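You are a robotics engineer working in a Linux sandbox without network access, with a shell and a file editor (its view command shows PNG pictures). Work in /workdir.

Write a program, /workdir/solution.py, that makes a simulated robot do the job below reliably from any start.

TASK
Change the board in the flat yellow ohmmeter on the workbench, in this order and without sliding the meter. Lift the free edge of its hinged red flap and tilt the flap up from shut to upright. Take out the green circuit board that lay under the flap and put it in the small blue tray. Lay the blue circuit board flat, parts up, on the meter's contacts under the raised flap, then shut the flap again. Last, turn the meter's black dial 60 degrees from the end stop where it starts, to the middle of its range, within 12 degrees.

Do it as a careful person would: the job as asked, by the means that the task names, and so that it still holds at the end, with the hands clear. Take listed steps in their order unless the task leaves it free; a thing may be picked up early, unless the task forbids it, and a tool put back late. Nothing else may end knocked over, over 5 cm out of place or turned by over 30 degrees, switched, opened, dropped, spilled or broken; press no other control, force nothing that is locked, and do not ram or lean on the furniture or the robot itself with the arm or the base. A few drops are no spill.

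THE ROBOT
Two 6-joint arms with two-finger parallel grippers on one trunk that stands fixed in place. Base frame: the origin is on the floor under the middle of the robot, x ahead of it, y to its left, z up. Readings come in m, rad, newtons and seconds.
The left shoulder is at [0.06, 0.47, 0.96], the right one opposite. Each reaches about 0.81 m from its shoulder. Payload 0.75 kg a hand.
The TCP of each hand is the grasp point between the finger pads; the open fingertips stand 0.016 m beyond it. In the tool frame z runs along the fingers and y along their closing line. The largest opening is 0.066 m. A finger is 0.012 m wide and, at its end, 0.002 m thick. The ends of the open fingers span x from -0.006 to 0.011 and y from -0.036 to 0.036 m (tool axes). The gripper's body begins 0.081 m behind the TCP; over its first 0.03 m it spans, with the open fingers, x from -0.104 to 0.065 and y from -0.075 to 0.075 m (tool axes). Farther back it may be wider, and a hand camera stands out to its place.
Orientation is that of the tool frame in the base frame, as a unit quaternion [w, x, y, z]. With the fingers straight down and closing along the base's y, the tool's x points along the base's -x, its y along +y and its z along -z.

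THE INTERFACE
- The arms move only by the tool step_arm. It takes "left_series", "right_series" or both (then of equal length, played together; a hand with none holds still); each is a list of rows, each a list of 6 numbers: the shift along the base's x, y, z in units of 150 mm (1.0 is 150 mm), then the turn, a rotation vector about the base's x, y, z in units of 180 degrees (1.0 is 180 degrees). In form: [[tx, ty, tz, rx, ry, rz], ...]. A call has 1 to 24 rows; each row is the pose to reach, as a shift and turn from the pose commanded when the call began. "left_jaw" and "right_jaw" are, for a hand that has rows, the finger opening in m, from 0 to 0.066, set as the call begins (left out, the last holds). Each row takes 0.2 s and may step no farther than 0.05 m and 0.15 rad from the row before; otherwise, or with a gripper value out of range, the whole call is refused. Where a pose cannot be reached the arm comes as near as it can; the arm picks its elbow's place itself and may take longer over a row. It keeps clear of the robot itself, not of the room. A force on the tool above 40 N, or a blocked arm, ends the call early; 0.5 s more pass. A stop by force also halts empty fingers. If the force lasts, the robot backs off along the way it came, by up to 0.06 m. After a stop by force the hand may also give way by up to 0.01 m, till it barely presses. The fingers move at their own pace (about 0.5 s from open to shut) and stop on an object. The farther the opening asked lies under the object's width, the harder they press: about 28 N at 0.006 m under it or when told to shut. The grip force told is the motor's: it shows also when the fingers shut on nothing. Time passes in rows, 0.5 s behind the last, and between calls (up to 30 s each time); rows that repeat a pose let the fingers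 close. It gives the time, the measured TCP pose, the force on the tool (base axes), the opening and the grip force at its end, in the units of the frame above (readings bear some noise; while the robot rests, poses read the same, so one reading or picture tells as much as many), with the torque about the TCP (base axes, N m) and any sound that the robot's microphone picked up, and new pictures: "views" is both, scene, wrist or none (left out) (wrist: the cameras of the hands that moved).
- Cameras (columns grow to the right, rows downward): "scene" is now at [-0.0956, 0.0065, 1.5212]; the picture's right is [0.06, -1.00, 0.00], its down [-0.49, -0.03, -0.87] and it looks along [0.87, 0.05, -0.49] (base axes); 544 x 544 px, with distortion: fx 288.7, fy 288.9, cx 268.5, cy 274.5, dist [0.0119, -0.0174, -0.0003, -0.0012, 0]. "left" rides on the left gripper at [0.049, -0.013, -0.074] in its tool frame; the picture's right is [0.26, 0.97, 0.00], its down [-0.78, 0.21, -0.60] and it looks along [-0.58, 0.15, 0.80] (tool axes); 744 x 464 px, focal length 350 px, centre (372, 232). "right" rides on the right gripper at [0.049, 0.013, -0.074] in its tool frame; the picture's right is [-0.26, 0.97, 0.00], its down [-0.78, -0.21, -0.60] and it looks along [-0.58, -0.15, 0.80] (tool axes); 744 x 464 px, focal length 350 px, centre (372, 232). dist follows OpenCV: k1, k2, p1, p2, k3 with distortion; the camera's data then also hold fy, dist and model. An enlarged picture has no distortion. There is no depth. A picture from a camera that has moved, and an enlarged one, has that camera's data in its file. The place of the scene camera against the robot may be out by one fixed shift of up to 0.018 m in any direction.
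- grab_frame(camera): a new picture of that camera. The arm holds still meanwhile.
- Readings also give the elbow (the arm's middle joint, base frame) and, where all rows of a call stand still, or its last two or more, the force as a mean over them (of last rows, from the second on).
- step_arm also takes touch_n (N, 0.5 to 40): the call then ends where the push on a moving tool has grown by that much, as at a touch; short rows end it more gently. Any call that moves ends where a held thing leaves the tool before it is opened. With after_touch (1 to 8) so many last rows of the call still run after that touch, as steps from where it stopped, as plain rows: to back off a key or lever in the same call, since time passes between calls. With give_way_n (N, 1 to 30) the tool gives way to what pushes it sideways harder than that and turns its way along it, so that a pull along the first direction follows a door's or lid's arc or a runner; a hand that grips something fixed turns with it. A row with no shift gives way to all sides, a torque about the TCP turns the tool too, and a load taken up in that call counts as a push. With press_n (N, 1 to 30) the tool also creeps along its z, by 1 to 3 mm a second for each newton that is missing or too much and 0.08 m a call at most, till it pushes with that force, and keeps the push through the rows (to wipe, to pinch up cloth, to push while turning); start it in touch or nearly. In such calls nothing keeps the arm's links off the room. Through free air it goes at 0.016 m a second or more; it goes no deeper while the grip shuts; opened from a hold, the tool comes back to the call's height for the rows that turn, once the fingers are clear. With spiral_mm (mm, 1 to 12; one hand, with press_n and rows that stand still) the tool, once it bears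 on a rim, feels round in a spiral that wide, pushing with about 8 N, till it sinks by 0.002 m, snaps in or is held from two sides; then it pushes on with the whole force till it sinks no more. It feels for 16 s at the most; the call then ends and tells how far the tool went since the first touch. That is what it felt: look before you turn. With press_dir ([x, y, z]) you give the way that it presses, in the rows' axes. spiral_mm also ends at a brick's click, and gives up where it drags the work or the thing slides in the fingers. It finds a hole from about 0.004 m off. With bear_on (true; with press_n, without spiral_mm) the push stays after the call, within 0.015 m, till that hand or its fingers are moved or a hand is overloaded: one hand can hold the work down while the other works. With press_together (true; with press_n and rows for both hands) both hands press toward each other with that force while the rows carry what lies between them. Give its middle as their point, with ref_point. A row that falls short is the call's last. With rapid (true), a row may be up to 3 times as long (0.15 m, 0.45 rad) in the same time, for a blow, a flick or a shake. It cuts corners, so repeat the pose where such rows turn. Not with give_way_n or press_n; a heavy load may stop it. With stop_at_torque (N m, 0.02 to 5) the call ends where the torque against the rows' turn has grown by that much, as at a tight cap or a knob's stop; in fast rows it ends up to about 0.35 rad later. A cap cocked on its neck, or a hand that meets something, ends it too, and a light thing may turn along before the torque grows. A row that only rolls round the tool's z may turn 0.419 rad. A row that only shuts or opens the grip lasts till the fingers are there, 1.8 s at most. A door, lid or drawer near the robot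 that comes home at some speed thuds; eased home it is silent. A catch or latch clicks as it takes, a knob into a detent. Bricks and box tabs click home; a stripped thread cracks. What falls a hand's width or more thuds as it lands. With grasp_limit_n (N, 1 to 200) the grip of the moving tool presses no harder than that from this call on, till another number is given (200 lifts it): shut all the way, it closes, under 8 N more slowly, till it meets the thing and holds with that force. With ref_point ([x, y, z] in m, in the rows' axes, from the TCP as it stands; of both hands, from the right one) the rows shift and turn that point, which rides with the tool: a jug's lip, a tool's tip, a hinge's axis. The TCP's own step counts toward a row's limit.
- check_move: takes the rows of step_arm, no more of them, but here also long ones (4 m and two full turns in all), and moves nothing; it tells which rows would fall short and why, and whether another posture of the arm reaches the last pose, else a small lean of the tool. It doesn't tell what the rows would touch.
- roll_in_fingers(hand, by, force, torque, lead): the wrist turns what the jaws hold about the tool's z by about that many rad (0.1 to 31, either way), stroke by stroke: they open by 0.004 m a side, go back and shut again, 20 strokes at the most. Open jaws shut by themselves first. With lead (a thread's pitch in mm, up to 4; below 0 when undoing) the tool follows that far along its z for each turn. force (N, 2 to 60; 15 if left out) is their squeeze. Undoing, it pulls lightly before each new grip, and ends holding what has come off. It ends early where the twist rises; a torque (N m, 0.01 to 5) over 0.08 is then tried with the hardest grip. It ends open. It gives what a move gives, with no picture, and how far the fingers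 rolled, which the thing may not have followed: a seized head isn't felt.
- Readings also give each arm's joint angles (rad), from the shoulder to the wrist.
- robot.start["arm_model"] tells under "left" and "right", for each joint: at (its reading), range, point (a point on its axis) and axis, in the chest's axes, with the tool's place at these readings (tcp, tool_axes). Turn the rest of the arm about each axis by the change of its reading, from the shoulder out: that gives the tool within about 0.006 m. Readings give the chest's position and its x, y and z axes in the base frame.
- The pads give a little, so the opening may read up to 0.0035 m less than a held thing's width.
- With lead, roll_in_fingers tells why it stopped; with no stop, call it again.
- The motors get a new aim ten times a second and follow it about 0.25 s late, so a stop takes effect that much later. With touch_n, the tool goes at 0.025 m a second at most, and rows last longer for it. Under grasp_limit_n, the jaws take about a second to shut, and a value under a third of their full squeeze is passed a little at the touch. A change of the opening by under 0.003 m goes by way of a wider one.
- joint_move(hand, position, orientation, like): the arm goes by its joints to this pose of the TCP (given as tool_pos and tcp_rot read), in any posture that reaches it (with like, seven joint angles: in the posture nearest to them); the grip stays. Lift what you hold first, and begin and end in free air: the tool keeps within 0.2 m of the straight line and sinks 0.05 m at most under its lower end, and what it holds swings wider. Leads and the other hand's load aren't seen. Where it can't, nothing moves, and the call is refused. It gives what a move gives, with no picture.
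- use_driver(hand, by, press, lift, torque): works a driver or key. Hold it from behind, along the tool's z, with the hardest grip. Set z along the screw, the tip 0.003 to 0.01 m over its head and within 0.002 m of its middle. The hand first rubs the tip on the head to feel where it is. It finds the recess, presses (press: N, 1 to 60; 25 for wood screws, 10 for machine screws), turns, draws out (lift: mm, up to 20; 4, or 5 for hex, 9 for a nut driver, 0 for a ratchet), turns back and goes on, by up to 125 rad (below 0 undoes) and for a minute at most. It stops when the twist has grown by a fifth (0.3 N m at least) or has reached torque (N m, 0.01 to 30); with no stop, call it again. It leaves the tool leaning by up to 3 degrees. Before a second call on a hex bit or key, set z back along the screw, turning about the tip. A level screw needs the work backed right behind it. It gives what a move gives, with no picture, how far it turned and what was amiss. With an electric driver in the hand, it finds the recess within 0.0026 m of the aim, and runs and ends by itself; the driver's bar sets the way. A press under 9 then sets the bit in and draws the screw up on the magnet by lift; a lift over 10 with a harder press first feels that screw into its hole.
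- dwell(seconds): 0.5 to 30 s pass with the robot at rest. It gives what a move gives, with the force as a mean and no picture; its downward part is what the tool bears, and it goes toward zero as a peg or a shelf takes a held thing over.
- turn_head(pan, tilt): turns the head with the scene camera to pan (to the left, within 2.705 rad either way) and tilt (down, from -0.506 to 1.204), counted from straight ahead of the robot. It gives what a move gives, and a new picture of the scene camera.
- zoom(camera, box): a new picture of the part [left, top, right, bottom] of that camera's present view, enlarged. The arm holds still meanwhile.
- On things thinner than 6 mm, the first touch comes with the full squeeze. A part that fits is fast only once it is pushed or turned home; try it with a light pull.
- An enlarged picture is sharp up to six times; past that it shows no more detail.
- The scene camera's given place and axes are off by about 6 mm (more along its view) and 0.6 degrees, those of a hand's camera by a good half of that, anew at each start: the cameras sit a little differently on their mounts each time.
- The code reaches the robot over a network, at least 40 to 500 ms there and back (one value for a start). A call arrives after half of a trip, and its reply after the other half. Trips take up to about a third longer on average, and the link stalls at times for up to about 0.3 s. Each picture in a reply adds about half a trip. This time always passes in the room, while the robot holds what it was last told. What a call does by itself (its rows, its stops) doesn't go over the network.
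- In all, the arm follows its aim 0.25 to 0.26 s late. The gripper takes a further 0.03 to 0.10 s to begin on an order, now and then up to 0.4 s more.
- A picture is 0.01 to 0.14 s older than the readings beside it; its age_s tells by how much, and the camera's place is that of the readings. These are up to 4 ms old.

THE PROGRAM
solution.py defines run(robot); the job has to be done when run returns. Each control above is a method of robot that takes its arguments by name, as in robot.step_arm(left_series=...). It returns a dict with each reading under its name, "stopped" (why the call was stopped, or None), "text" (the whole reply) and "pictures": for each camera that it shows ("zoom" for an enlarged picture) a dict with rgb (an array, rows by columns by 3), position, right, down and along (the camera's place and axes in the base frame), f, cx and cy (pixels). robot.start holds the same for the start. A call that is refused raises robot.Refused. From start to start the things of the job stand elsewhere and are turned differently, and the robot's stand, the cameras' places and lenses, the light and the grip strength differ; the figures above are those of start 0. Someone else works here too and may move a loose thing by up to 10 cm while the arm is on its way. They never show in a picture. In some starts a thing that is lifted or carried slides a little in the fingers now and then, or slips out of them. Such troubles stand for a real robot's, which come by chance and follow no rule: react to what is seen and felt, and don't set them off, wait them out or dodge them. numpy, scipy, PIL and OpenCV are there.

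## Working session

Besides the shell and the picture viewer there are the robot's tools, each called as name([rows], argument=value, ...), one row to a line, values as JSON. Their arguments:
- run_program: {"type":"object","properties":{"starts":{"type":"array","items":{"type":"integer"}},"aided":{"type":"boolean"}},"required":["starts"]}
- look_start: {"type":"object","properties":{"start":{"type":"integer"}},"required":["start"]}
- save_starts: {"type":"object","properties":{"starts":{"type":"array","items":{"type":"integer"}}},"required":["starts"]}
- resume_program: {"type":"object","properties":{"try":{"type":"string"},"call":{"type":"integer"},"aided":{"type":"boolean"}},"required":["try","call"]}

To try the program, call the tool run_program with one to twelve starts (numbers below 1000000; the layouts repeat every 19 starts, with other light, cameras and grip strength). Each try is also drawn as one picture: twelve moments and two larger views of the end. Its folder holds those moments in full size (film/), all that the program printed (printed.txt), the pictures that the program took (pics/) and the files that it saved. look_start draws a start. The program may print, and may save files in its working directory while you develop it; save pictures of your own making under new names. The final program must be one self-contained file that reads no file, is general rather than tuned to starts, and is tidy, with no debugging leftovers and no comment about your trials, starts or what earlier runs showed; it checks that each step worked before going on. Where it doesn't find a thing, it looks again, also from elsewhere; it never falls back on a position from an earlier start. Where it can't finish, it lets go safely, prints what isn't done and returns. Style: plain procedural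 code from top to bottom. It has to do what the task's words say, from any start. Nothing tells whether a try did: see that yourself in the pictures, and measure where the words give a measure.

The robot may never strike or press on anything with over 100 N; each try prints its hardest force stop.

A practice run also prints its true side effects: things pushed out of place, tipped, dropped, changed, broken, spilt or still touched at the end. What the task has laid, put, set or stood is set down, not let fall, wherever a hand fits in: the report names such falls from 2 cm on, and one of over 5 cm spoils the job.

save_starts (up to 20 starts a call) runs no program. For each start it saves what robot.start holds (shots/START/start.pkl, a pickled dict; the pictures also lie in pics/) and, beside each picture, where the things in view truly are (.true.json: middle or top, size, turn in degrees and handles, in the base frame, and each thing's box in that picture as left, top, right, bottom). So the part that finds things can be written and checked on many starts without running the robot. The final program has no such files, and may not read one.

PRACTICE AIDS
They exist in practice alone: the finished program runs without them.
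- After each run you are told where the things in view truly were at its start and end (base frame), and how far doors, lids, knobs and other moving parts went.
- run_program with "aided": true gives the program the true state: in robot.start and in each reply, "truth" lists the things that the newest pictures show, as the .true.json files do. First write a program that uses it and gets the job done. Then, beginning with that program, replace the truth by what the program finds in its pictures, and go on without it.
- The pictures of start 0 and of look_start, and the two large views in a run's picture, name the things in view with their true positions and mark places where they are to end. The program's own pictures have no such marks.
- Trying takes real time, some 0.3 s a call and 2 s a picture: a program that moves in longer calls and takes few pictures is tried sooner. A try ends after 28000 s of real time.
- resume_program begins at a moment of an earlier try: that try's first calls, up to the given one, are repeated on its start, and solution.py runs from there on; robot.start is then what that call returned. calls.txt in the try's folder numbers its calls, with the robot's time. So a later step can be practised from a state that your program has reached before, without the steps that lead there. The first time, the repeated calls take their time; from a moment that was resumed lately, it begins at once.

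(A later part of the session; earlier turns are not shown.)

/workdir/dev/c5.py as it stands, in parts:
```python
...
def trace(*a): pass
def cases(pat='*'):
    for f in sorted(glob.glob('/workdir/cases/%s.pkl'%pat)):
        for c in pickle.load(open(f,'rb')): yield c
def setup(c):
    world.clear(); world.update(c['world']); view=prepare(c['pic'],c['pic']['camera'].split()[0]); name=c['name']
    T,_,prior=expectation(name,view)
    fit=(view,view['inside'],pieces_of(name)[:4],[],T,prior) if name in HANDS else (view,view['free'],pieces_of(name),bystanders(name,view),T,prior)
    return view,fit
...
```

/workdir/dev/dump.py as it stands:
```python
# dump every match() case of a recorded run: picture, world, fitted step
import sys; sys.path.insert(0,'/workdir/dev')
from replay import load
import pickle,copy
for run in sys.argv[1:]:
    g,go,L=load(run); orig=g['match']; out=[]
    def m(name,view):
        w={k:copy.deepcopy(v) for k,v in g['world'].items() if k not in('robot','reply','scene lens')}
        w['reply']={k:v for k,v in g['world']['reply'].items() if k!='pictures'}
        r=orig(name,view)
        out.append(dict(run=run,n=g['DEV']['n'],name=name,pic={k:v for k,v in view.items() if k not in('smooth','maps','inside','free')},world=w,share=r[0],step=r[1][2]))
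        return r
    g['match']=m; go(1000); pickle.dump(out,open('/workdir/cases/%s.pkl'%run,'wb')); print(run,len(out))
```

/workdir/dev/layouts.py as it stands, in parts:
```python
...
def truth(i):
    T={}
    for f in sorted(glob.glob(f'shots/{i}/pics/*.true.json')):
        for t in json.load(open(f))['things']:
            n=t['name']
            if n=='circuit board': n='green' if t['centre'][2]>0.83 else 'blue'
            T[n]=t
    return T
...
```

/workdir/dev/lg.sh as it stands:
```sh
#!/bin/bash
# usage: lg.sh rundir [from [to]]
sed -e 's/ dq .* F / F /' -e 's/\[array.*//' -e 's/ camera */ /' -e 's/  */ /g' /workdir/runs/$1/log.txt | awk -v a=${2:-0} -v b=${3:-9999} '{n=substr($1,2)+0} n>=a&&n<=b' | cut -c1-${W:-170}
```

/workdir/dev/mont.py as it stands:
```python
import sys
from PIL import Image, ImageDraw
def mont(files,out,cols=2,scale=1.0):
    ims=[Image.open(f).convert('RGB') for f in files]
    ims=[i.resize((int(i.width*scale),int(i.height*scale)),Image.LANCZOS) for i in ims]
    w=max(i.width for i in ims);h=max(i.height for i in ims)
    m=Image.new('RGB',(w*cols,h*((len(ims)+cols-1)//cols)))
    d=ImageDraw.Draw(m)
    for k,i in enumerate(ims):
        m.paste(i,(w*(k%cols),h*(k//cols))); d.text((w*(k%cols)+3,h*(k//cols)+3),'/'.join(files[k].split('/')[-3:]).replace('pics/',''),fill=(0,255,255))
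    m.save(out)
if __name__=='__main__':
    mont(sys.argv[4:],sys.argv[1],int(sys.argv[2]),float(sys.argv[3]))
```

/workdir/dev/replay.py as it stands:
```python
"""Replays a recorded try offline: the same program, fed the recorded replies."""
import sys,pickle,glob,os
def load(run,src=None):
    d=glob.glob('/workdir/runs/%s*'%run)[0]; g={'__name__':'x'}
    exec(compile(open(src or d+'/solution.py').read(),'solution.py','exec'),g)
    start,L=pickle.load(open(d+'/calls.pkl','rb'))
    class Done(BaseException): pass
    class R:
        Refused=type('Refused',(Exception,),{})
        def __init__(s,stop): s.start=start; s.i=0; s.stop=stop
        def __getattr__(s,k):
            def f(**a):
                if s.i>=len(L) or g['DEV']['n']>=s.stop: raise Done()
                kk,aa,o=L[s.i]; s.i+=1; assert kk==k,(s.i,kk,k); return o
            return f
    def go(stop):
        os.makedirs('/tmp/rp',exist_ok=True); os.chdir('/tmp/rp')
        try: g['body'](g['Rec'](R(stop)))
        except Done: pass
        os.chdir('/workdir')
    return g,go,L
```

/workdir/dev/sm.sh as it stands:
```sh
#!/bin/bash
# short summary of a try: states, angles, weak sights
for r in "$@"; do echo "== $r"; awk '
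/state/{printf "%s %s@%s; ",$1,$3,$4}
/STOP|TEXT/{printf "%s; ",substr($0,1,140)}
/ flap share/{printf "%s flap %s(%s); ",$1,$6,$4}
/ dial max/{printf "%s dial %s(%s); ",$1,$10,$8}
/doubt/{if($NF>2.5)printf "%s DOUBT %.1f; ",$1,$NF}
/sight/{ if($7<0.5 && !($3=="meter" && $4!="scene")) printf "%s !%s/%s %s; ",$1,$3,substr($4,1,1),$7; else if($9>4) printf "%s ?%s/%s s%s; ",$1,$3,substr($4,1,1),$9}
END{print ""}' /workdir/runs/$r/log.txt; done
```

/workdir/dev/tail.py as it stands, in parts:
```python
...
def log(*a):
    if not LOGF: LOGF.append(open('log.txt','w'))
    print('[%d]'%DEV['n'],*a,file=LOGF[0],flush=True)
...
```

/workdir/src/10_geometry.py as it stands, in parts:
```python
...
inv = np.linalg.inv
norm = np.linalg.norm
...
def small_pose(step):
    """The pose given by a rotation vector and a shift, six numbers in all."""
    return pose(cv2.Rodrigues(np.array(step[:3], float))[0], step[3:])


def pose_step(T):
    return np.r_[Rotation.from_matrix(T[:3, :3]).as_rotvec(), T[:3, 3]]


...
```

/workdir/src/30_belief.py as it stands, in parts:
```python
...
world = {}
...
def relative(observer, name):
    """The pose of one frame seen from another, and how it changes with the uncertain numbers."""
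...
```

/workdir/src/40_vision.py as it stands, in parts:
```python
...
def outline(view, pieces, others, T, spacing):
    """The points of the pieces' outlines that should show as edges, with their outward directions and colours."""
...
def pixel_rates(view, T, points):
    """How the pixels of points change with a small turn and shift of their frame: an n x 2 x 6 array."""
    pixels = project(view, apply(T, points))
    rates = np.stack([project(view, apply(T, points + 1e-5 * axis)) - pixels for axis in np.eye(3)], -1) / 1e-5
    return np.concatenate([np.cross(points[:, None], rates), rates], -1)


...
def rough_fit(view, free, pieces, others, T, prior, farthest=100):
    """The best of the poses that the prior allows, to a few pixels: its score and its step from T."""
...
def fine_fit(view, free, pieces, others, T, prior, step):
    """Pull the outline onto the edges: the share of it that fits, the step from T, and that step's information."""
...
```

run_program(starts=[64,89,90,92,93])

```text
start 64: the program ran to its end; ended at 297 s after 112 calls; force stops 0; side effects: none; picture: runs/019_start64/film.png
truly, at the start (base frame, m): ohmmeter clamp middle [0.6, -0.045, 0.871], turned to -0.0 degrees (shut 0.0, open 100.0); circuit board middle [0.608, -0.045, 0.84], turned 90.0 degrees; parts tray middle [0.588, 0.208, 0.812], turned 90.0 degrees; circuit board middle [0.579, -0.165, 0.806], turned 3.0 degrees; ohmmeter range dial middle [0.586, 0.05, 0.846], turned to -0.0 degrees (shut 0.0, open 120.0); ohmmeter middle [0.608, 0.005, 0.833], turned -90.0 degrees
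truly, at the end (base frame, m): ohmmeter clamp middle [0.599, -0.045, 0.871], turned to -0.0 degrees (shut 0.0, open 100.0); circuit board middle [0.59, 0.207, 0.81], turned -178.0 degrees; parts tray middle [0.586, 0.208, 0.812], turned 92.0 degrees; circuit board middle [0.606, -0.045, 0.84], turned 90.0 degrees; ohmmeter contacts top [0.608, -0.045, 0.834], turned -90.0 degrees; ohmmeter range dial middle [0.585, 0.05, 0.846], turned to 59.1 degrees (shut 0.0, open 120.0); hand brush middle [0.615, -0.68, 0.839], turned 93.0 degrees
truly, parts that move: ohmmeter clamp turns from 0 (shut) to 100 (open) degrees: -0 at the start, -0 to 92.2 on the way, -0 at the end; ohmmeter range dial turns from 0 (shut) to 120 (open) degrees: -0 at the start, -0 to 59.1 on the way, 59.1 at the end; pillar drill chuck guard turns from 0 (shut) to 120 (open) degrees: 0 at the start, 0 to 0 on the way, 0 at the end; pillar drill chuck turns from 0 (shut) to 360 (open) degrees: 0 at the start, 0 to 0 on the way, 0 at the end; pillar drill quill slides from 0 (shut) to 60 (open) mm: -0 at the start, -0 to -0 on the way, -0 at the end; pillar drill feed lever turns from 0 (shut) to 90 (open) degrees: -0 at the start, -0 to -0 on the way, -0 at the end; disc sander switch turns from 0 (shut) to 50 (open) degrees: -0 at the start, -0 to -0 on the way, -0 at the end; workshop bench third drawer slides from 0 (shut) to 330 (open) mm: 0 at the start, 0 to 0 on the way, 0 at the end
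The board is changed and the dial is set.
calls 112 cpu 60

start 89: the program ran to its end; ended at 341 s after 124 calls; force stops 0; side effects: none; picture: runs/019_start89/film.png
truly, at the start (base frame, m): ohmmeter clamp middle [0.631, -0.16, 0.871], turned to -0.0 degrees (shut 0.0, open 100.0); circuit board middle [0.639, -0.16, 0.84], turned 90.0 degrees; parts tray middle [0.615, 0.114, 0.812], turned 173.0 degrees; circuit board middle [0.635, -0.271, 0.806], turned 1.0 degrees; ohmmeter range dial middle [0.617, -0.065, 0.846], turned to -0.0 degrees (shut 0.0, open 120.0); ohmmeter middle [0.639, -0.11, 0.833], turned -90.0 degrees; battery middle [0.621, -0.33, 0.807], turned 180.0 degrees
truly, at the end (base frame, m): ohmmeter clamp middle [0.629, -0.16, 0.871], turned to -0.0 degrees (shut 0.0, open 100.0); circuit board middle [0.618, 0.113, 0.81], turned 174.0 degrees; parts tray middle [0.615, 0.114, 0.812], turned 173.0 degrees; circuit board middle [0.635, -0.159, 0.84], turned 92.0 degrees; ohmmeter range dial middle [0.612, -0.066, 0.846], turned to 62.4 degrees (shut 0.0, open 120.0); hand brush middle [0.615, -0.68, 0.839], turned 93.0 degrees
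truly, parts that move: ohmmeter clamp turns from 0 (shut) to 100 (open) degrees: -0 at the start, -0 to 90.8 on the way, -0 at the end; ohmmeter range dial turns from 0 (shut) to 120 (open) degrees: -0 at the start, -0 to 62.4 on the way, 62.4 at the end; pillar drill chuck guard turns from 0 (shut) to 120 (open) degrees: 0 at the start, 0 to 0 on the way, 0 at the end; pillar drill chuck turns from 0 (shut) to 360 (open) degrees: 0 at the start, 0 to 0 on the way, 0 at the end; pillar drill quill slides from 0 (shut) to 60 (open) mm: -0 at the start, -0 to -0 on the way, -0 at the end; pillar drill feed lever turns from 0 (shut) to 90 (open) degrees: -0 at the start, -0 to -0 on the way, -0 at the end; soldering station temperature dial turns from 0 (shut) to 180 (open) degrees: 0 at the start, 0 to 0 on the way, 0 at the end; workshop bench third drawer slides from 0 (shut) to 330 (open) mm: 0 at the start, 0 to 0 on the way, 0 at the end
The board is changed and the dial is set.
calls 124 cpu 68

start 90: the program ran to its end; ended at 267 s after 109 calls; force stops 0; side effects: none; picture: runs/019_start90/film.png
truly, at the start (base frame, m): ohmmeter clamp middle [0.6, -0.129, 0.871], turned to -0.0 degrees (shut 0.0, open 100.0); circuit board middle [0.608, -0.129, 0.84], turned 90.0 degrees; parts tray middle [0.596, 0.098, 0.812], turned 93.0 degrees; circuit board middle [0.652, -0.236, 0.806], turned 0.0 degrees; ohmmeter range dial middle [0.586, -0.034, 0.846], turned to -0.0 degrees (shut 0.0, open 120.0); ohmmeter middle [0.608, -0.079, 0.833], turned -90.0 degrees
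truly, at the end (base frame, m): ohmmeter clamp middle [0.6, -0.129, 0.871], turned to -0.0 degrees (shut 0.0, open 100.0); circuit board middle [0.608, 0.096, 0.81], turned -176.0 degrees; parts tray middle [0.596, 0.098, 0.812], turned 93.0 degrees; circuit board middle [0.607, -0.131, 0.84], turned 90.0 degrees; ohmmeter contacts top [0.608, -0.129, 0.834], turned -90.0 degrees; ohmmeter range dial middle [0.585, -0.034, 0.846], turned to 59.4 degrees (shut 0.0, open 120.0)
truly, parts that move: ohmmeter clamp turns from 0 (shut) to 100 (open) degrees: -0 at the start, -0 to 91.7 on the way, -0 at the end; ohmmeter range dial turns from 0 (shut) to 120 (open) degrees: -0 at the start, -0 to 59.4 on the way, 59.4 at the end; pillar drill chuck guard turns from 0 (shut) to 120 (open) degrees: 0 at the start, 0 to 0 on the way, 0 at the end; pillar drill chuck turns from 0 (shut) to 360 (open) degrees: 0 at the start, 0 to 0 on the way, 0 at the end; pillar drill quill slides from 0 (shut) to 60 (open) mm: -0 at the start, -0 to -0 on the way, -0 at the end; disc sander switch turns from 0 (shut) to 50 (open) degrees: -0 at the start, -0 to -0 on the way, -0 at the end; workshop bench second drawer slides from 0 (shut) to 330 (open) mm: 0 at the start, 0 to 0 on the way, 0 at the end; pillar drill feed lever turns from 0 (shut) to 90 (open) degrees: -0 at the start, -0 to -0 on the way, -0 at the end
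The board is changed and the dial is set.
calls 109 cpu 60

start 92: the program ran to its end; ended at 112 s after 50 calls; force stops 0; side effects: none; picture: runs/019_start92/film.png
truly, at the start (base frame, m): ohmmeter clamp middle [0.6, -0.143, 0.871], turned to -0.0 degrees (shut 0.0, open 100.0); circuit board middle [0.608, -0.143, 0.84], turned 90.0 degrees; parts tray middle [0.615, 0.086, 0.812], turned 20.0 degrees; circuit board middle [0.68, -0.289, 0.806], turned 170.0 degrees; ohmmeter range dial middle [0.586, -0.048, 0.846], turned to -0.0 degrees (shut 0.0, open 120.0)
truly, at the end (base frame, m): ohmmeter clamp middle [0.6, -0.143, 0.871], turned to -0.0 degrees (shut 0.0, open 100.0); circuit board middle [0.608, -0.143, 0.84], turned 90.0 degrees; parts tray middle [0.615, 0.086, 0.812], turned 20.0 degrees; circuit board middle [0.68, -0.289, 0.806], turned 170.0 degrees; ohmmeter contacts top [0.608, -0.143, 0.834], turned -90.0 degrees; ohmmeter range dial middle [0.586, -0.048, 0.846], turned to -0.0 degrees (shut 0.0, open 120.0)
truly, parts that move: ohmmeter clamp turns from 0 (shut) to 100 (open) degrees: -0 at the start, -0 to -0 on the way, -0 at the end; ohmmeter range dial turns from 0 (shut) to 120 (open) degrees: -0 at the start, -0 to -0 on the way, -0 at the end; pillar drill chuck guard turns from 0 (shut) to 120 (open) degrees: 0 at the start, 0 to 0 on the way, 0 at the end; pillar drill chuck turns from 0 (shut) to 360 (open) degrees: 0 at the start, 0 to 0 on the way, 0 at the end; pillar drill quill slides from 0 (shut) to 60 (open) mm: -0 at the start, -0 to -0 on the way, -0 at the end; disc sander switch turns from 0 (shut) to 50 (open) degrees: -0 at the start, -0 to -0 on the way, -0 at the end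; workshop bench second drawer slides from 0 (shut) to 330 (open) mm: 0 at the start, 0 to 0 on the way, 0 at the end; pillar drill feed lever turns from 0 (shut) to 90 (open) degrees: -0 at the start, -0 to -0 on the way, -0 at the end
Stopped: the flap stays at 0 degrees. Not done: raise the flap, put the green board in the tray, lay the blue board on the contacts, shut the flap, turn the dial, confirm the result.
calls 50 cpu 55

start 93: the program ran to its end; ended at 277 s after 113 calls; force stops 0; side effects: none; picture: runs/019_start93/film.png
truly, at the start (base frame, m): ohmmeter clamp middle [0.6, -0.112, 0.871], turned to -0.0 degrees (shut 0.0, open 100.0); circuit board middle [0.608, -0.112, 0.84], turned 90.0 degrees; parts tray middle [0.659, 0.113, 0.812], turned -90.0 degrees; circuit board middle [0.691, -0.209, 0.806], turned 13.0 degrees; ohmmeter contacts top [0.608, -0.112, 0.834], turned -90.0 degrees; ohmmeter range dial middle [0.586, -0.017, 0.846], turned to -0.0 degrees (shut 0.0, open 120.0); hand brush middle [0.615, -0.78, 0.839], turned 93.0 degrees; ohmmeter middle [0.608, -0.062, 0.833], turned -90.0 degrees
truly, at the end (base frame, m): ohmmeter clamp middle [0.601, -0.112, 0.871], turned to -0.0 degrees (shut 0.0, open 100.0); circuit board middle [0.667, 0.112, 0.81], turned -179.0 degrees; parts tray middle [0.658, 0.113, 0.812], turned -90.0 degrees; circuit board middle [0.61, -0.114, 0.84], turned 89.0 degrees; ohmmeter contacts top [0.609, -0.112, 0.834], turned -90.0 degrees; ohmmeter range dial middle [0.587, -0.017, 0.846], turned to 59.5 degrees (shut 0.0, open 120.0)
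truly, parts that move: ohmmeter clamp turns from 0 (shut) to 100 (open) degrees: -0 at the start, -0 to 94.5 on the way, -0 at the end; ohmmeter range dial turns from 0 (shut) to 120 (open) degrees: -0 at the start, -0 to 59.5 on the way, 59.5 at the end; pillar drill chuck guard turns from 0 (shut) to 120 (open) degrees: 0 at the start, 0 to 0 on the way, 0 at the end; pillar drill chuck turns from 0 (shut) to 360 (open) degrees: 0 at the start, 0 to 0 on the way, 0 at the end; pillar drill quill slides from 0 (shut) to 60 (open) mm: -0 at the start, -0 to -0 on the way, -0 at the end; disc sander switch turns from 0 (shut) to 50 (open) degrees: -0 at the start, -0 to -0 on the way, -0 at the end; workshop bench second drawer slides from 0 (shut) to 330 (open) mm: 0 at the start, 0 to 0 on the way, 0 at the end; disc sander disc turns from 0 (shut) to 360 (open) degrees: -0 at the start, -0 to -0 on the way, -0 at the end
The board is changed and the dial is set.
calls 113 cpu 56
```

```bash
cd /workdir; W=125 dev/lg.sh 019_start92 0 30; dev/sm.sh 019_start64 019_start89 019_start90 019_start93; ls runs/019_start92/*.jpg | xargs -n1 basename | tr '\n' ' '
```

```text
[5] sight meter scene share 0.18 surprise 2.3 [ -3.7 3.9 264.7 -5.4 -2.4 -6.4]
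[12] sight meter scene share 0.79 surprise 1.7 [ 9.4 -1.1 15.6 0.2 -19.9 0.1]
[15] sight tray scene share 0.81 surprise 2.1 [ -0.9 -13.6 17.8 -10.4 0.6 3. ]
[17] sight blue scene share 0.78 surprise 1.0 [ 1.9 6.2 -0.6 0.1 0. -1.4]
[18] move left at [539.5 12.9 924. ] miss [ 1.1 -0.3 -0.8] F [-20.5, 20.5, -1.9] open 0.066
[19] sight left left share 0.85 surprise 2.0 [ 2.7 4.9 4.2 1.3 -3.5 3.7]
[19] sight meter left share 0.81 surprise 2.2 [-44.3 15.5 -21.2 -17. -34.7 8.4]
[20] move left at [ 282.4 481.7 1116.9] miss [-1.9 0.1 0.5] F [11.4, -0.8, 7.7] open 0.066
[21] move right at [ 521.4 -127.6 983.3] miss [-0.2 0.1 1.4] F [-14.6, -12.2, -2.4] open 0.0664
[22] sight right right share 0.80 surprise 1.7 [ 0. -1.7 -0.4 -3.8 -0.1 3.6]
[22] sight meter right share 0.43 surprise 2.1 [-14.9 32.1 -47.1 -7.5 -27. -6.7]
[23] move right at [ 570.1 -165.6 981.3] miss [0.8 0.8 0.8] F [-21.9, -9.9, -6.7] open 0.0664
[24] sight right right share 0.73 surprise 0.2 [ 0.6 -0.6 -0.3 0. -0. 0. ]
[24] sight meter right share 0.49 surprise 2.8 [ -8.1 23.8 -32.6 -11.4 -24.7 -2.7]
[25] move right at [508.9 -66.9 979.8] miss [ 0.1 0.2 -0.7] F [-17.4, -20.1, -5.8] open 0.0664
[26] sight right right share 0.93 surprise 0.2 [-0.2 -0.4 -0.1 -0. -0. -0. ]
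[26] sight meter right share 0.40 surprise 1.9 [-24.1 32.7 -52.6 -2.1 -31.8 -14.7]
[26] meter@bench [625 -64 800] y1 t0 tray@bench [627 115 801] y21 t0 green@meter [ 626 -114 834] y-88 t0 blue@bench [ 702 -25
[26] SNAP step0
[27] sight meter scene share 0.71 surprise 0.4 [ 0.2 -0.2 -0.3 1.3 1.2 -0.3]
[27] flap share 0.00 angle 104.0
[28] move right at [ 279.4 -522.8 1117.2] miss [1.6 2.3 0.7] F [11.1, -1.6, 7.1] open 0.0664
[29] sight meter scene share 0.83 surprise 0.7 [ 0.2 1.9 0.7 0.4 0.1 -0.2]
[29] flap share 0.86 angle 0.5
[30] move right at [ 580.7 -178.2 893.5] miss [-0.7 -0.2 0.8] F [-13.3, -4.9, 5.1] open 0.0664
== 019_start64
[17] flap 0.5(0.77); [28] flap 90.0(0.84); [28] green@meter; [36] green@right; [48] green@left; [58] blue@bench; [67] blue@right; [78] flap 90.0(0.84); [90] flap 0.0(0.81); [91] dial 58.7(1.00); [106] dial 1.8(1.00); [108] flap -0.5(0.83); [109] dial 1.4(1.00); 
== 019_start89
[17] flap 0.0(0.85); [28] flap 91.0(0.86); [28] green@meter; [36] green@right; [48] green@left; [59] blue@bench; [67] blue@right; [78] flap 91.5(0.86); [90] flap 0.5(0.83); [91] dial 60.5(1.00); [102] dial 169.1(0.93); [105] dial 30.8(1.00); [116] dial 68.4(0.88); [119] dial -2.3(1.00); [120] flap 0.0(0.83); [121] dial -1.9(1.00); 
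== 019_start90
[17] flap 0.5(0.78); [28] flap 92.5(0.87); [28] green@meter; [36] green@right; [48] green@left; [58] blue@bench; [66] blue@right; [77] flap 92.5(0.87); [89] flap 0.0(0.81); [90] dial 58.9(1.00); [103] dial 0.9(1.00); [105] flap 0.5(0.82); [106] dial 0.8(1.00); 
== 019_start93
[18] flap 0.5(0.79); [29] flap 95.0(0.87); [29] green@meter; [37] green@right; [49] green@left; [59] blue@bench; [67] blue@right; [71] blue@right; [81] flap 95.0(0.87); [93] flap 0.0(0.81); [94] dial 59.4(1.00); [107] dial 1.5(1.00); [109] flap -1.0(0.81); [110] dial 1.5(1.00); 
o005_meter_s.jpg o012_meter_s.jpg o015_tray_s.jpg o017_blue_s.jpg o019_meter_l.jpg o022_meter_r.jpg o024_meter_r.jpg o026_meter_r.jpg o027_meter_s.jpg o029_meter_s.jpg o031_meter_r.jpg o032_meter_s.jpg o033_meter_s.jpg o035_meter_r.jpg o036_meter_s.jpg o037_meter_s.jpg o039_meter_r.jpg o040_meter_s.jpg o041_meter_s.jpg o043_meter_r.jpg o044_meter_s.jpg o045_meter_s.jpg o047_meter_r.jpg o048_meter_s.jpg o049_meter_s.jpg 
```

```bash
cd /workdir; W=125 dev/lg.sh 019_start92 30 36; r=runs/019_start92; python3 dev/mont.py /tmp/m.png 3 0.85 $r/o005_meter_s.jpg $r/o012_meter_s.jpg $r/o019_meter_l.jpg $r/o022_meter_r.jpg $r/o024_meter_r.jpg $r/o031_meter_r.jpg
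```

```text
[30] move right at [ 580.7 -178.2 893.5] miss [-0.7 -0.2 0.8] F [-13.3, -4.9, 5.1] open 0.0664
[31] sight right right share 0.78 surprise 0.3 [ 0. -0. 0.1 -0. 0. 0.1]
[31] sight meter right share 0.14 surprise 2.8 [-61.3 -27.2 -1.9 -4.4 -29.8 -13.8]
[32] sight meter scene share 0.88 surprise 0.6 [-0. 1.6 -0.1 0.2 0.1 -0.2]
[32] doubt right ('meter',) 24.85897165938376
[33] sight meter scene share 0.81 surprise 0.3 [ 0.1 0.6 -0.3 0.2 0. -0.2]
[33] flap share 0.86 angle 0.5
[34] move right at [ 581.4 -176.9 892.9] miss [-0.1 1. 0.3] F [-11.2, -2.5, 4.9] open 0.0664
[35] sight right right share 0.76 surprise 0.3 [-0.1 0.2 0.2 -0. 0. 0.1]
[35] sight meter right share 0.07 surprise 2.6 [-81.2 -48.4 35. -4.4 -27.4 -19.2]
[36] sight meter scene share 0.87 surprise 0.3 [-0.1 0.9 0.2 0.1 0. -0.1]
[36] doubt right ('meter',) 24.89296639534014
```

View /tmp/m.png

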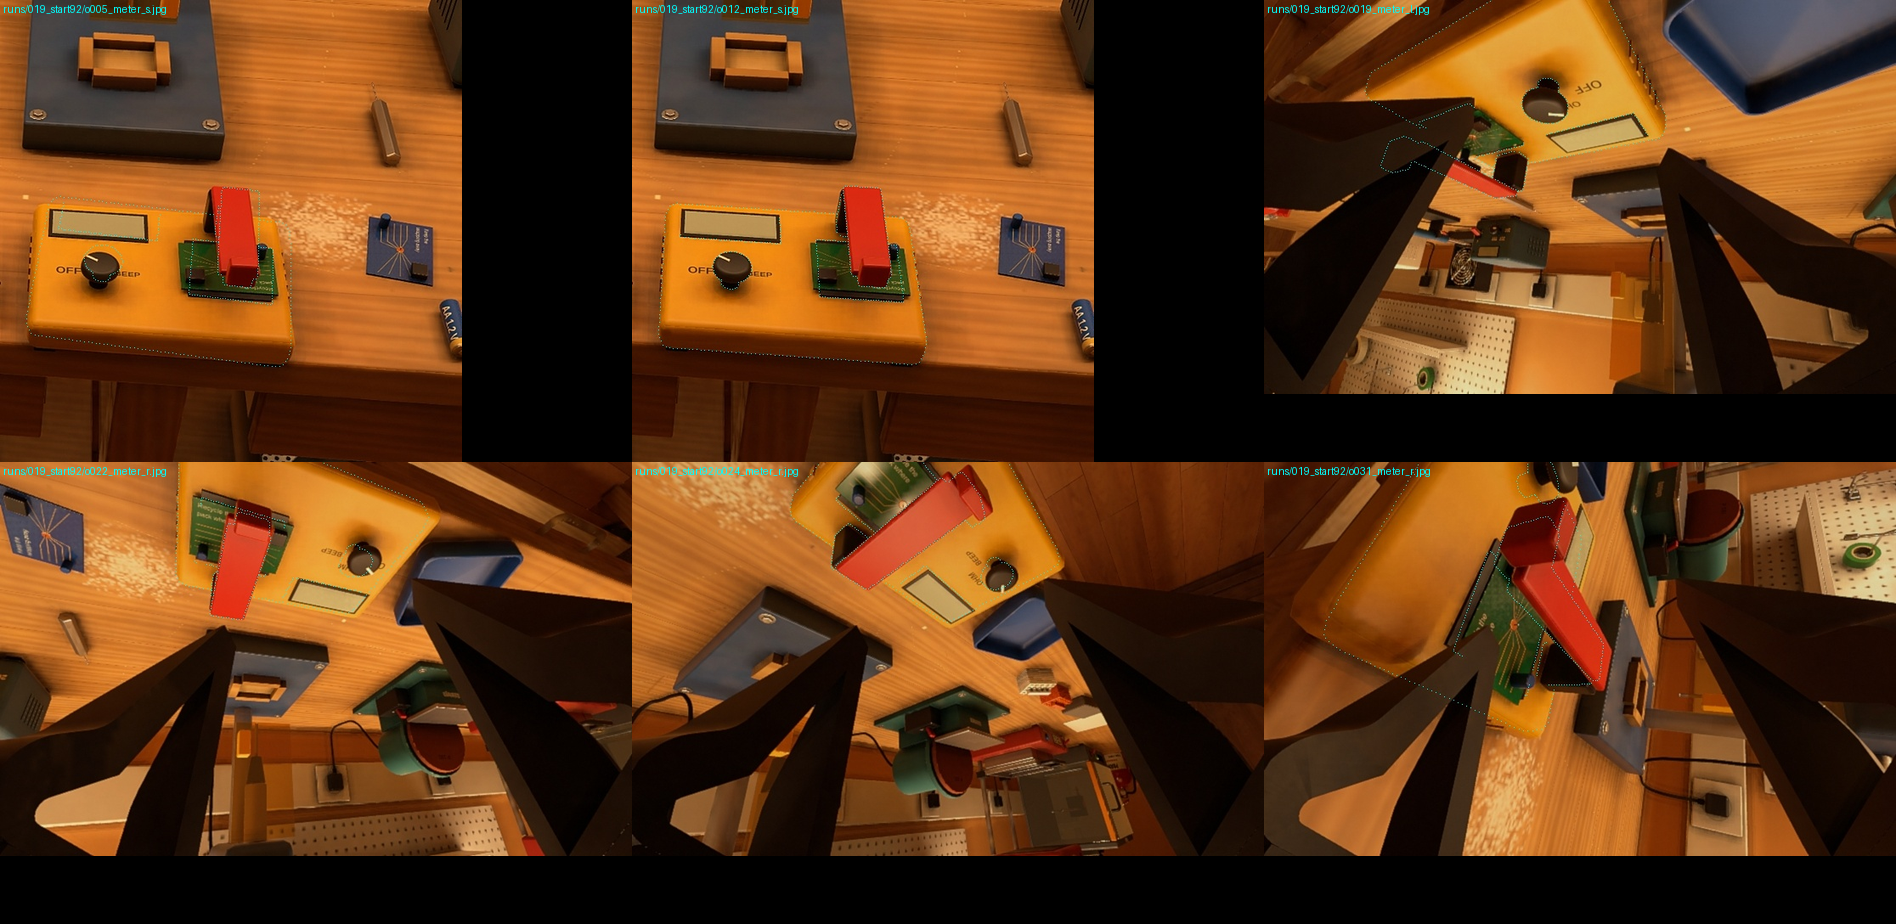

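```bash
cd /workdir; python3 dev/dump.py 019_start92 | tail -1; cat > dev/c6.py <<'EOF'
# convergence benchmark: wide priors, known right pose
exec(open('/workdir/dev/c5.py').read())
def base(fit):
    return fine_fit(*fit,rough_fit(*fit)[1])
def modes_of(fit,step):
    view,free,pieces,others,T,prior=fit
    points=outline(view,pieces,others,T@small_pose(step),12)[0]
    rates=pixel_rates(view,T@small_pose(step),points); slide=rates.mean(0)
    root=(np.eye(6)-prior@slide.T@inv(slide@prior@slide.T)@slide)@np.linalg.cholesky(prior)
    _,sizes,modes=np.linalg.svd((rates@root).reshape(-1,6)/np.sqrt(len(points)),full_matrices=False)
    return sizes,modes@root.T
def climb(fit,best,amp=1.0,rounds=3):
    for _ in range(rounds):
        if best[0]>0.72 or best[2] is None: break
        sizes,modes=modes_of(fit,best[1])
        tries=[fine_fit(*fit,best[1]+s*amp*m*min(1,12/z)) for z,m in zip(sizes,modes) if z>1.5 for s in(-1,1)]
        new=max(tries+[best],key=lambda r:r[0])
        if new[0]<best[0]+0.02: return new
        best=new
    return best
def rerough(fit,best,rounds=3):
    for _ in range(rounds):
        if best[0]>0.72 or best[2] is None: break
        T=fit[4]@small_pose(best[1])
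        st=rough_fit(*fit[:4],T,fit[5]*0.5,20)[1]
        new=fine_fit(*fit,pose_step(small_pose(best[1])@small_pose(st)))
        if new[0]<best[0]+0.02: return max(new,best,key=lambda r:r[0])
        best=new
    return best
def far_cases():
    for c in cases():
        if c['name']=='meter' and c['pic']['camera'][0]!='s' and c['n']<27:
            view,fit=setup(c)
            if np.sqrt(np.trace(fit[5][3:,3:]))>0.015: yield c,fit
if __name__=='__main__':
  for c,fit in far_cases():
    t=time.time(); b=base(fit); t1=time.time(); r1=climb(fit,b); t2=time.time(); r2=rerough(fit,b); t3=time.time()
    print(c['run'][-2:],c['n'],'%.2f (%.1fs) climb %.2f (%.1fs) rerough %.2f (%.1fs)'%(b[0],t1-t,r1[0],t2-t1,r2[0],t3-t2),r1[1]*1000,'s%.1f'%np.sqrt(r1[1]@inv(fit[5])@r1[1]),modes_of(fit,b[1])[0][:4] if b[2] is not None else '',flush=True)
EOF
python3 dev/c6.py
```

```text
019_start92 34Traceback (most recent call last):
  File "/workdir/dev/c6.py", line 36, in <module>
    for c,fit in far_cases():
                 ~~~~~~~~~^^
  File "/workdir/dev/c6.py", line 33, in far_cases
    view,fit=setup(c)
             ~~~~~^^^
  File "<string>", line 10, in setup
  File "/workdir/src/30_belief.py", line 133, in pieces_of
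    return SHAPES['meter'] + [piece if world['flap shut'] else {**piece, 'colour': None} for piece in flap]
                                       ~~~~~^^^^^^^^^^^^^
KeyError: 'flap shut'
```

```bash
cd /workdir; sed -i "s/world.clear(); world.update(c\['world'\]);/world.clear(); world.update(c['world']); world.setdefault('flap shut',world.get('flap sure') and world['flap']<0.05);/" dev/c5.py; python3 dev/c6.py
```

```text
64 16 0.90 (0.6s) climb 0.90 (0.0s) rerough 0.90 (0.0s) [ 41.8 -42.4 -49.4   7.2   9.1  -3. ] s1.5 [7.9 7.2 1.3 0.8]
64 19 0.82 (0.5s) climb 0.82 (0.0s) rerough 0.82 (0.0s) [ 15.7   7.7 -24.4   6.2   8.2  -1. ] s1.5 [6.  3.8 1.1 0.8]
65 13 0.79 (0.5s) climb 0.79 (0.0s) rerough 0.79 (0.0s) [-34.9  -9.9  26.2   5.2  -7.2   1.7] s1.3 [6.1 3.4 0.9 0.7]
65 15 0.75 (0.5s) climb 0.75 (0.0s) rerough 0.75 (0.0s) [-38.7  -8.9  18.9   2.6 -10.1   0.2] s1.3 [6.1 3.8 1.  0.7]
65 17 0.65 (0.5s) climb 0.65 (0.4s) rerough 0.65 (0.1s) [-32.9  -6.2  27.2   5.8  -7.1   2.5] s1.2 [6.2 3.5 1.  0.7]
65 20 0.82 (0.5s) climb 0.82 (0.0s) rerough 0.82 (0.0s) [ 97.3  87.2 -97.8  -7.4   0.2 -12.3] s3.2 [6.1 4.2 1.  0.8]
66 13 0.86 (0.5s) climb 0.86 (0.0s) rerough 0.86 (0.0s) [ 20.1  60.5 -22.9 -27.6  20.2  -6.9] s3.5 [7.4 4.6 1.  0.8]
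66 16 0.89 (0.5s) climb 0.89 (0.0s) rerough 0.89 (0.0s) [ 40.   28.1 -40.5 -20.3   0.1  -2.5] s2.8 [6.8 4.6 1.1 0.8]
67 12 0.80 (0.6s) climb 0.80 (0.0s) rerough 0.80 (0.0s) [ 45.3 -47.3 -48.5  12.3   0.2   0.3] s1.8 [8.  5.2 1.1 0.9]
67 15 0.72 (0.5s) climb 0.72 (0.4s) rerough 0.72 (0.1s) [ 24.2  52.2 -36.7   2.   -1.3  -9.4] s2.3 [6.2 3.7 1.  0.8]
67 17 0.65 (0.6s) climb 0.65 (0.4s) rerough 0.66 (0.1s) [ 33.4  50.1 -25.    1.4   5.8  -2. ] s2.2 [6.  4.1 1.3 0.8]
67 19 0.71 (0.5s) climb 0.71 (0.4s) rerough 0.71 (0.2s) [ 13.5  42.5 -47.2   4.3  -5.7  -8.3] s2.2 [7.9 6.9 1.2 0.9]
88 15 0.89 (0.5s) climb 0.89 (0.0s) rerough 0.89 (0.0s) [ -6.9  37.2  33.3 -42.8  -0.3  -8.8] s3.9 [7.2 5.6 1.2 1. ]
88 17 0.91 (0.5s) climb 0.91 (0.0s) rerough 0.91 (0.0s) [ 11.2  25.5  43.6 -42.1   3.9  -0.9] s3.9 [6.2 5.1 1.7 1.1]
92 19 0.81 (0.6s) climb 0.81 (0.0s) rerough 0.81 (0.0s) [-44.3  15.5 -21.2 -17.  -34.7   8.4] s2.2 [8.4 5.3 1.3 1. ]
92 22 0.43 (0.5s) climb 0.85 (0.8s) rerough 0.84 (0.2s) [ 20.1   3.7 -36.5 -17.2 -25.4   2. ] s5.0 [6.5 4.4 1.  0.8]
92 24 0.49 (0.5s) climb 0.83 (0.6s) rerough 0.83 (0.1s) [ 21.    2.1 -37.9 -14.6 -25.1   3.5] s5.0 [6.3 4.7 1.6 1. ]
92 26 0.40 (0.5s) climb 0.40 (0.4s) rerough 0.40 (0.1s) [-26.9  32.7 -54.1  -1.8 -32.2 -15.3] s1.9 [6.2 4.7 0.9 0.6]
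```

```bash
cd /workdir; cat > /tmp/t.py <<'EOF'
exec(open('/workdir/dev/c5.py').read())
import re
sys.path.insert(0,'dev'); from layouts import truth
def true_meter(s):
    T=truth(s%19)
    return np.array(T['ohmmeter']['centre'][:2]) if 'ohmmeter' in T else np.array(T['green']['centre'][:2])+[0,0.05]
for f in sorted(glob.glob('runs/01[1-9]_start*/log.txt')):
    s=int(re.search(r'start(\d+)',f)[1]); m=re.search(r'meter@bench \[ *(\d+) +(-?\d+) +(\d+)\]',open(f).read())
    if m and '013' not in f and '012' not in f: print(f[5:16],(np.array([int(x) for x in m.groups()])-np.r_[true_meter(s)*1000,800]).round(),end='; ')
print(); done=set()
for c in cases():
    if c['run'] in done or c['pic']['camera'][0]=='s': continue
    done.add(c['run']); setup(c); T,J=relative(None,'meter'); print(c['run'],(T[:3,3]-np.r_[true_meter(int(c['run'][-2:])),0.8])*1000,np.sqrt(np.diag(J@world['covariance']@J.T))*1000)
EOF
python3 /tmp/t.py
```

```text
011_start1/ [ 7.  5. -2.]; 011_start15 [-13.   4.  -7.]; 011_start18 [  5. -16.   7.]; 011_start2/ [ 6. -1. -1.]; 014_start15 [-18.   1.  -5.]; 014_start58 [ -5. -15.   1.]; 014_start60 [-13.  15.   1.]; 014_start68 [-4.  6. -6.]; 015_start61 [-8. -3. -4.]; 015_start62 [-6. -5. -7.]; 015_start63 [ 4.  4. -5.]; 015_start64 [ -4. -10.   5.]; 015_start65 [-18.  -2.   6.]; 015_start72 [ -7. -18.  -9.]; 016_start64 [-3. -5.  2.]; 016_start65 [-1. -3.  7.]; 016_start66 [13. -4.  0.]; 016_start67 [-4. -2.  4.]; 017_start69 [-1.  2. -1.]; 017_start70 [ 5.  0. -1.]; 017_start71 [-3.  0.  2.]; 017_start73 [ 5.  9. -6.]; 017_start74 [-16.  13.   5.]; 018_start88 [ 23. -11.  -3.]; 019_start64 [-2. -5.  1.]; 019_start89 [-8. -4.  5.]; 019_start90 [-6. -6.  3.]; 019_start92 [17. 29.  0.]; 019_start93 [ 6.  7. -2.]; 
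016_start64 [ -5.3 -10.5   4.1] [ 3.9  4.   9.8  5.1  5.2 11. ]
016_start65 [-4.2 -0.2  7.1] [ 3.8  3.9  9.3  5.2  5.2 11. ]
016_start66 [24.  -7.4 -3.3] [ 3.9  3.9  9.7  5.1  5.2 11. ]
016_start67 [-13.   -2.8  -1. ] [ 3.9  4.   9.6  5.1  5.1 11. ]
018_start88 [36.1 -5.1  1.8] [ 3.8  4.   9.3  5.2  5.2 11.1]
019_start92 [15.7 33.7 -1.1] [ 3.9  3.9  9.7  5.1  5.1 11. ]
```

```bash
cd /workdir; cat > /tmp/t.py <<'EOF'
src=open('/workdir/dev/c6.py').read().split("if __name__")[0]; exec(src)
part=int(sys.argv[1]); rows=[]
for k,(c,fit) in enumerate(far_cases()):
    if k%2!=part: continue
    b=climb(fit,base(fit))
    if b[0]<0.6: continue
    Tt=fit[4]@small_pose(b[1]); P=fit[5]+np.diag(np.square([0,0,0,.014,.014,0])); rng=np.random.default_rng(k)
    for i in range(8):
        z=np.linalg.cholesky(P)@rng.normal(size=6)*1.4
        f=(*fit[:4],Tt@inv(small_pose(z)),P)
        r0=fine_fit(*f,rough_fit(*f)[1]); r=fine_fit(*f,rough_fit(*f,140)[1]); r1=rerough(f,r); r2=climb(f,r); r3=climb(f,r1)
        good=lambda r:(r[0]>0.6 and norm(pose_step(inv(Tt)@f[4]@small_pose(r[1]))[3:])<0.004)-(r[0]>0.6 and norm(pose_step(inv(Tt)@f[4]@small_pose(r[1]))[3:])>=0.004)*0.001 if False else (2 if r[0]>0.6 and norm(pose_step(inv(Tt)@f[4]@small_pose(r[1]))[3:])<0.004 else 1 if r[0]>0.6 else 0)
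        rows.append([good(x) for x in (r0,r,r1,r2,r3)])
R=np.array(rows); print(len(R),'right',(R==2).sum(0),'accepted wrong',(R==1).sum(0))
EOF
time (python3 /tmp/t.py 0 & python3 /tmp/t.py 1; wait)
```

```text
Traceback (most recent call last):
  File "/tmp/t.py", line 3, in <module>
    for k,(c,fit) in enumerate(far_cases()):
                     ~~~~~~~~~^^^^^^^^^^^^^
  File "<string>", line 33, in far_cases
  File "<string>", line 8, in setup
  File "/workdir/src/40_vision.py", line 50, in prepare
    for piece in pieces_of(camera)[:4]:
                 ~~~~~~~~~^^^^^^^^
  File "/workdir/src/30_belief.py", line 129, in pieces_of
    return hand_shape(opening_mm(name))
  File "/workdir/src/20_shapes.py", line 86, in hand_shape
    pieces += [part('tip', np.vstack(rings[:2]), 'black'), part('finger', np.vstack(rings[1:]))]
               ~~~~^^^^^^^^^^^^^^^^^^^^^^^^^^^^^^^^^^^^^^
TypeError: 'int' object is not callable
Traceback (most recent call last):
  File "/tmp/t.py", line 3, in <module>
    for k,(c,fit) in enumerate(far_cases()):
                     ~~~~~~~~~^^^^^^^^^^^^^
  File "<string>", line 33, in far_cases
  File "<string>", line 8, in setup
  File "/workdir/src/40_vision.py", line 50, in prepare
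    for piece in pieces_of(camera)[:4]:
                 ~~~~~~~~~^^^^^^^^
  File "/workdir/src/30_belief.py", line 129, in pieces_of
    return hand_shape(opening_mm(name))
  File "/workdir/src/20_shapes.py", line 86, in hand_shape
    pieces += [part('tip', np.vstack(rings[:2]), 'black'), part('finger', np.vstack(rings[1:]))]
               ~~~~^^^^^^^^^^^^^^^^^^^^^^^^^^^^^^^^^^^^^^
TypeError: 'int' object is not callable

real	0m0.662s
user	0m1.136s
sys	0m0.161s
```

```bash
cd /workdir; sed -i 's/^part=int/half=int/; s/k%2!=part/k%2!=half/' /tmp/t.py; cp /tmp/t.py dev/c7.py; time (python3 /tmp/t.py 0 & python3 /tmp/t.py 1; wait)
```

```text
64 right [36 43 59 53 60] accepted wrong [0 0 0 0 0]
72 right [34 35 65 52 66] accepted wrong [1 1 1 1 1]
real	3m42.490s
user	6m32.723s
sys	0m1.165s
```

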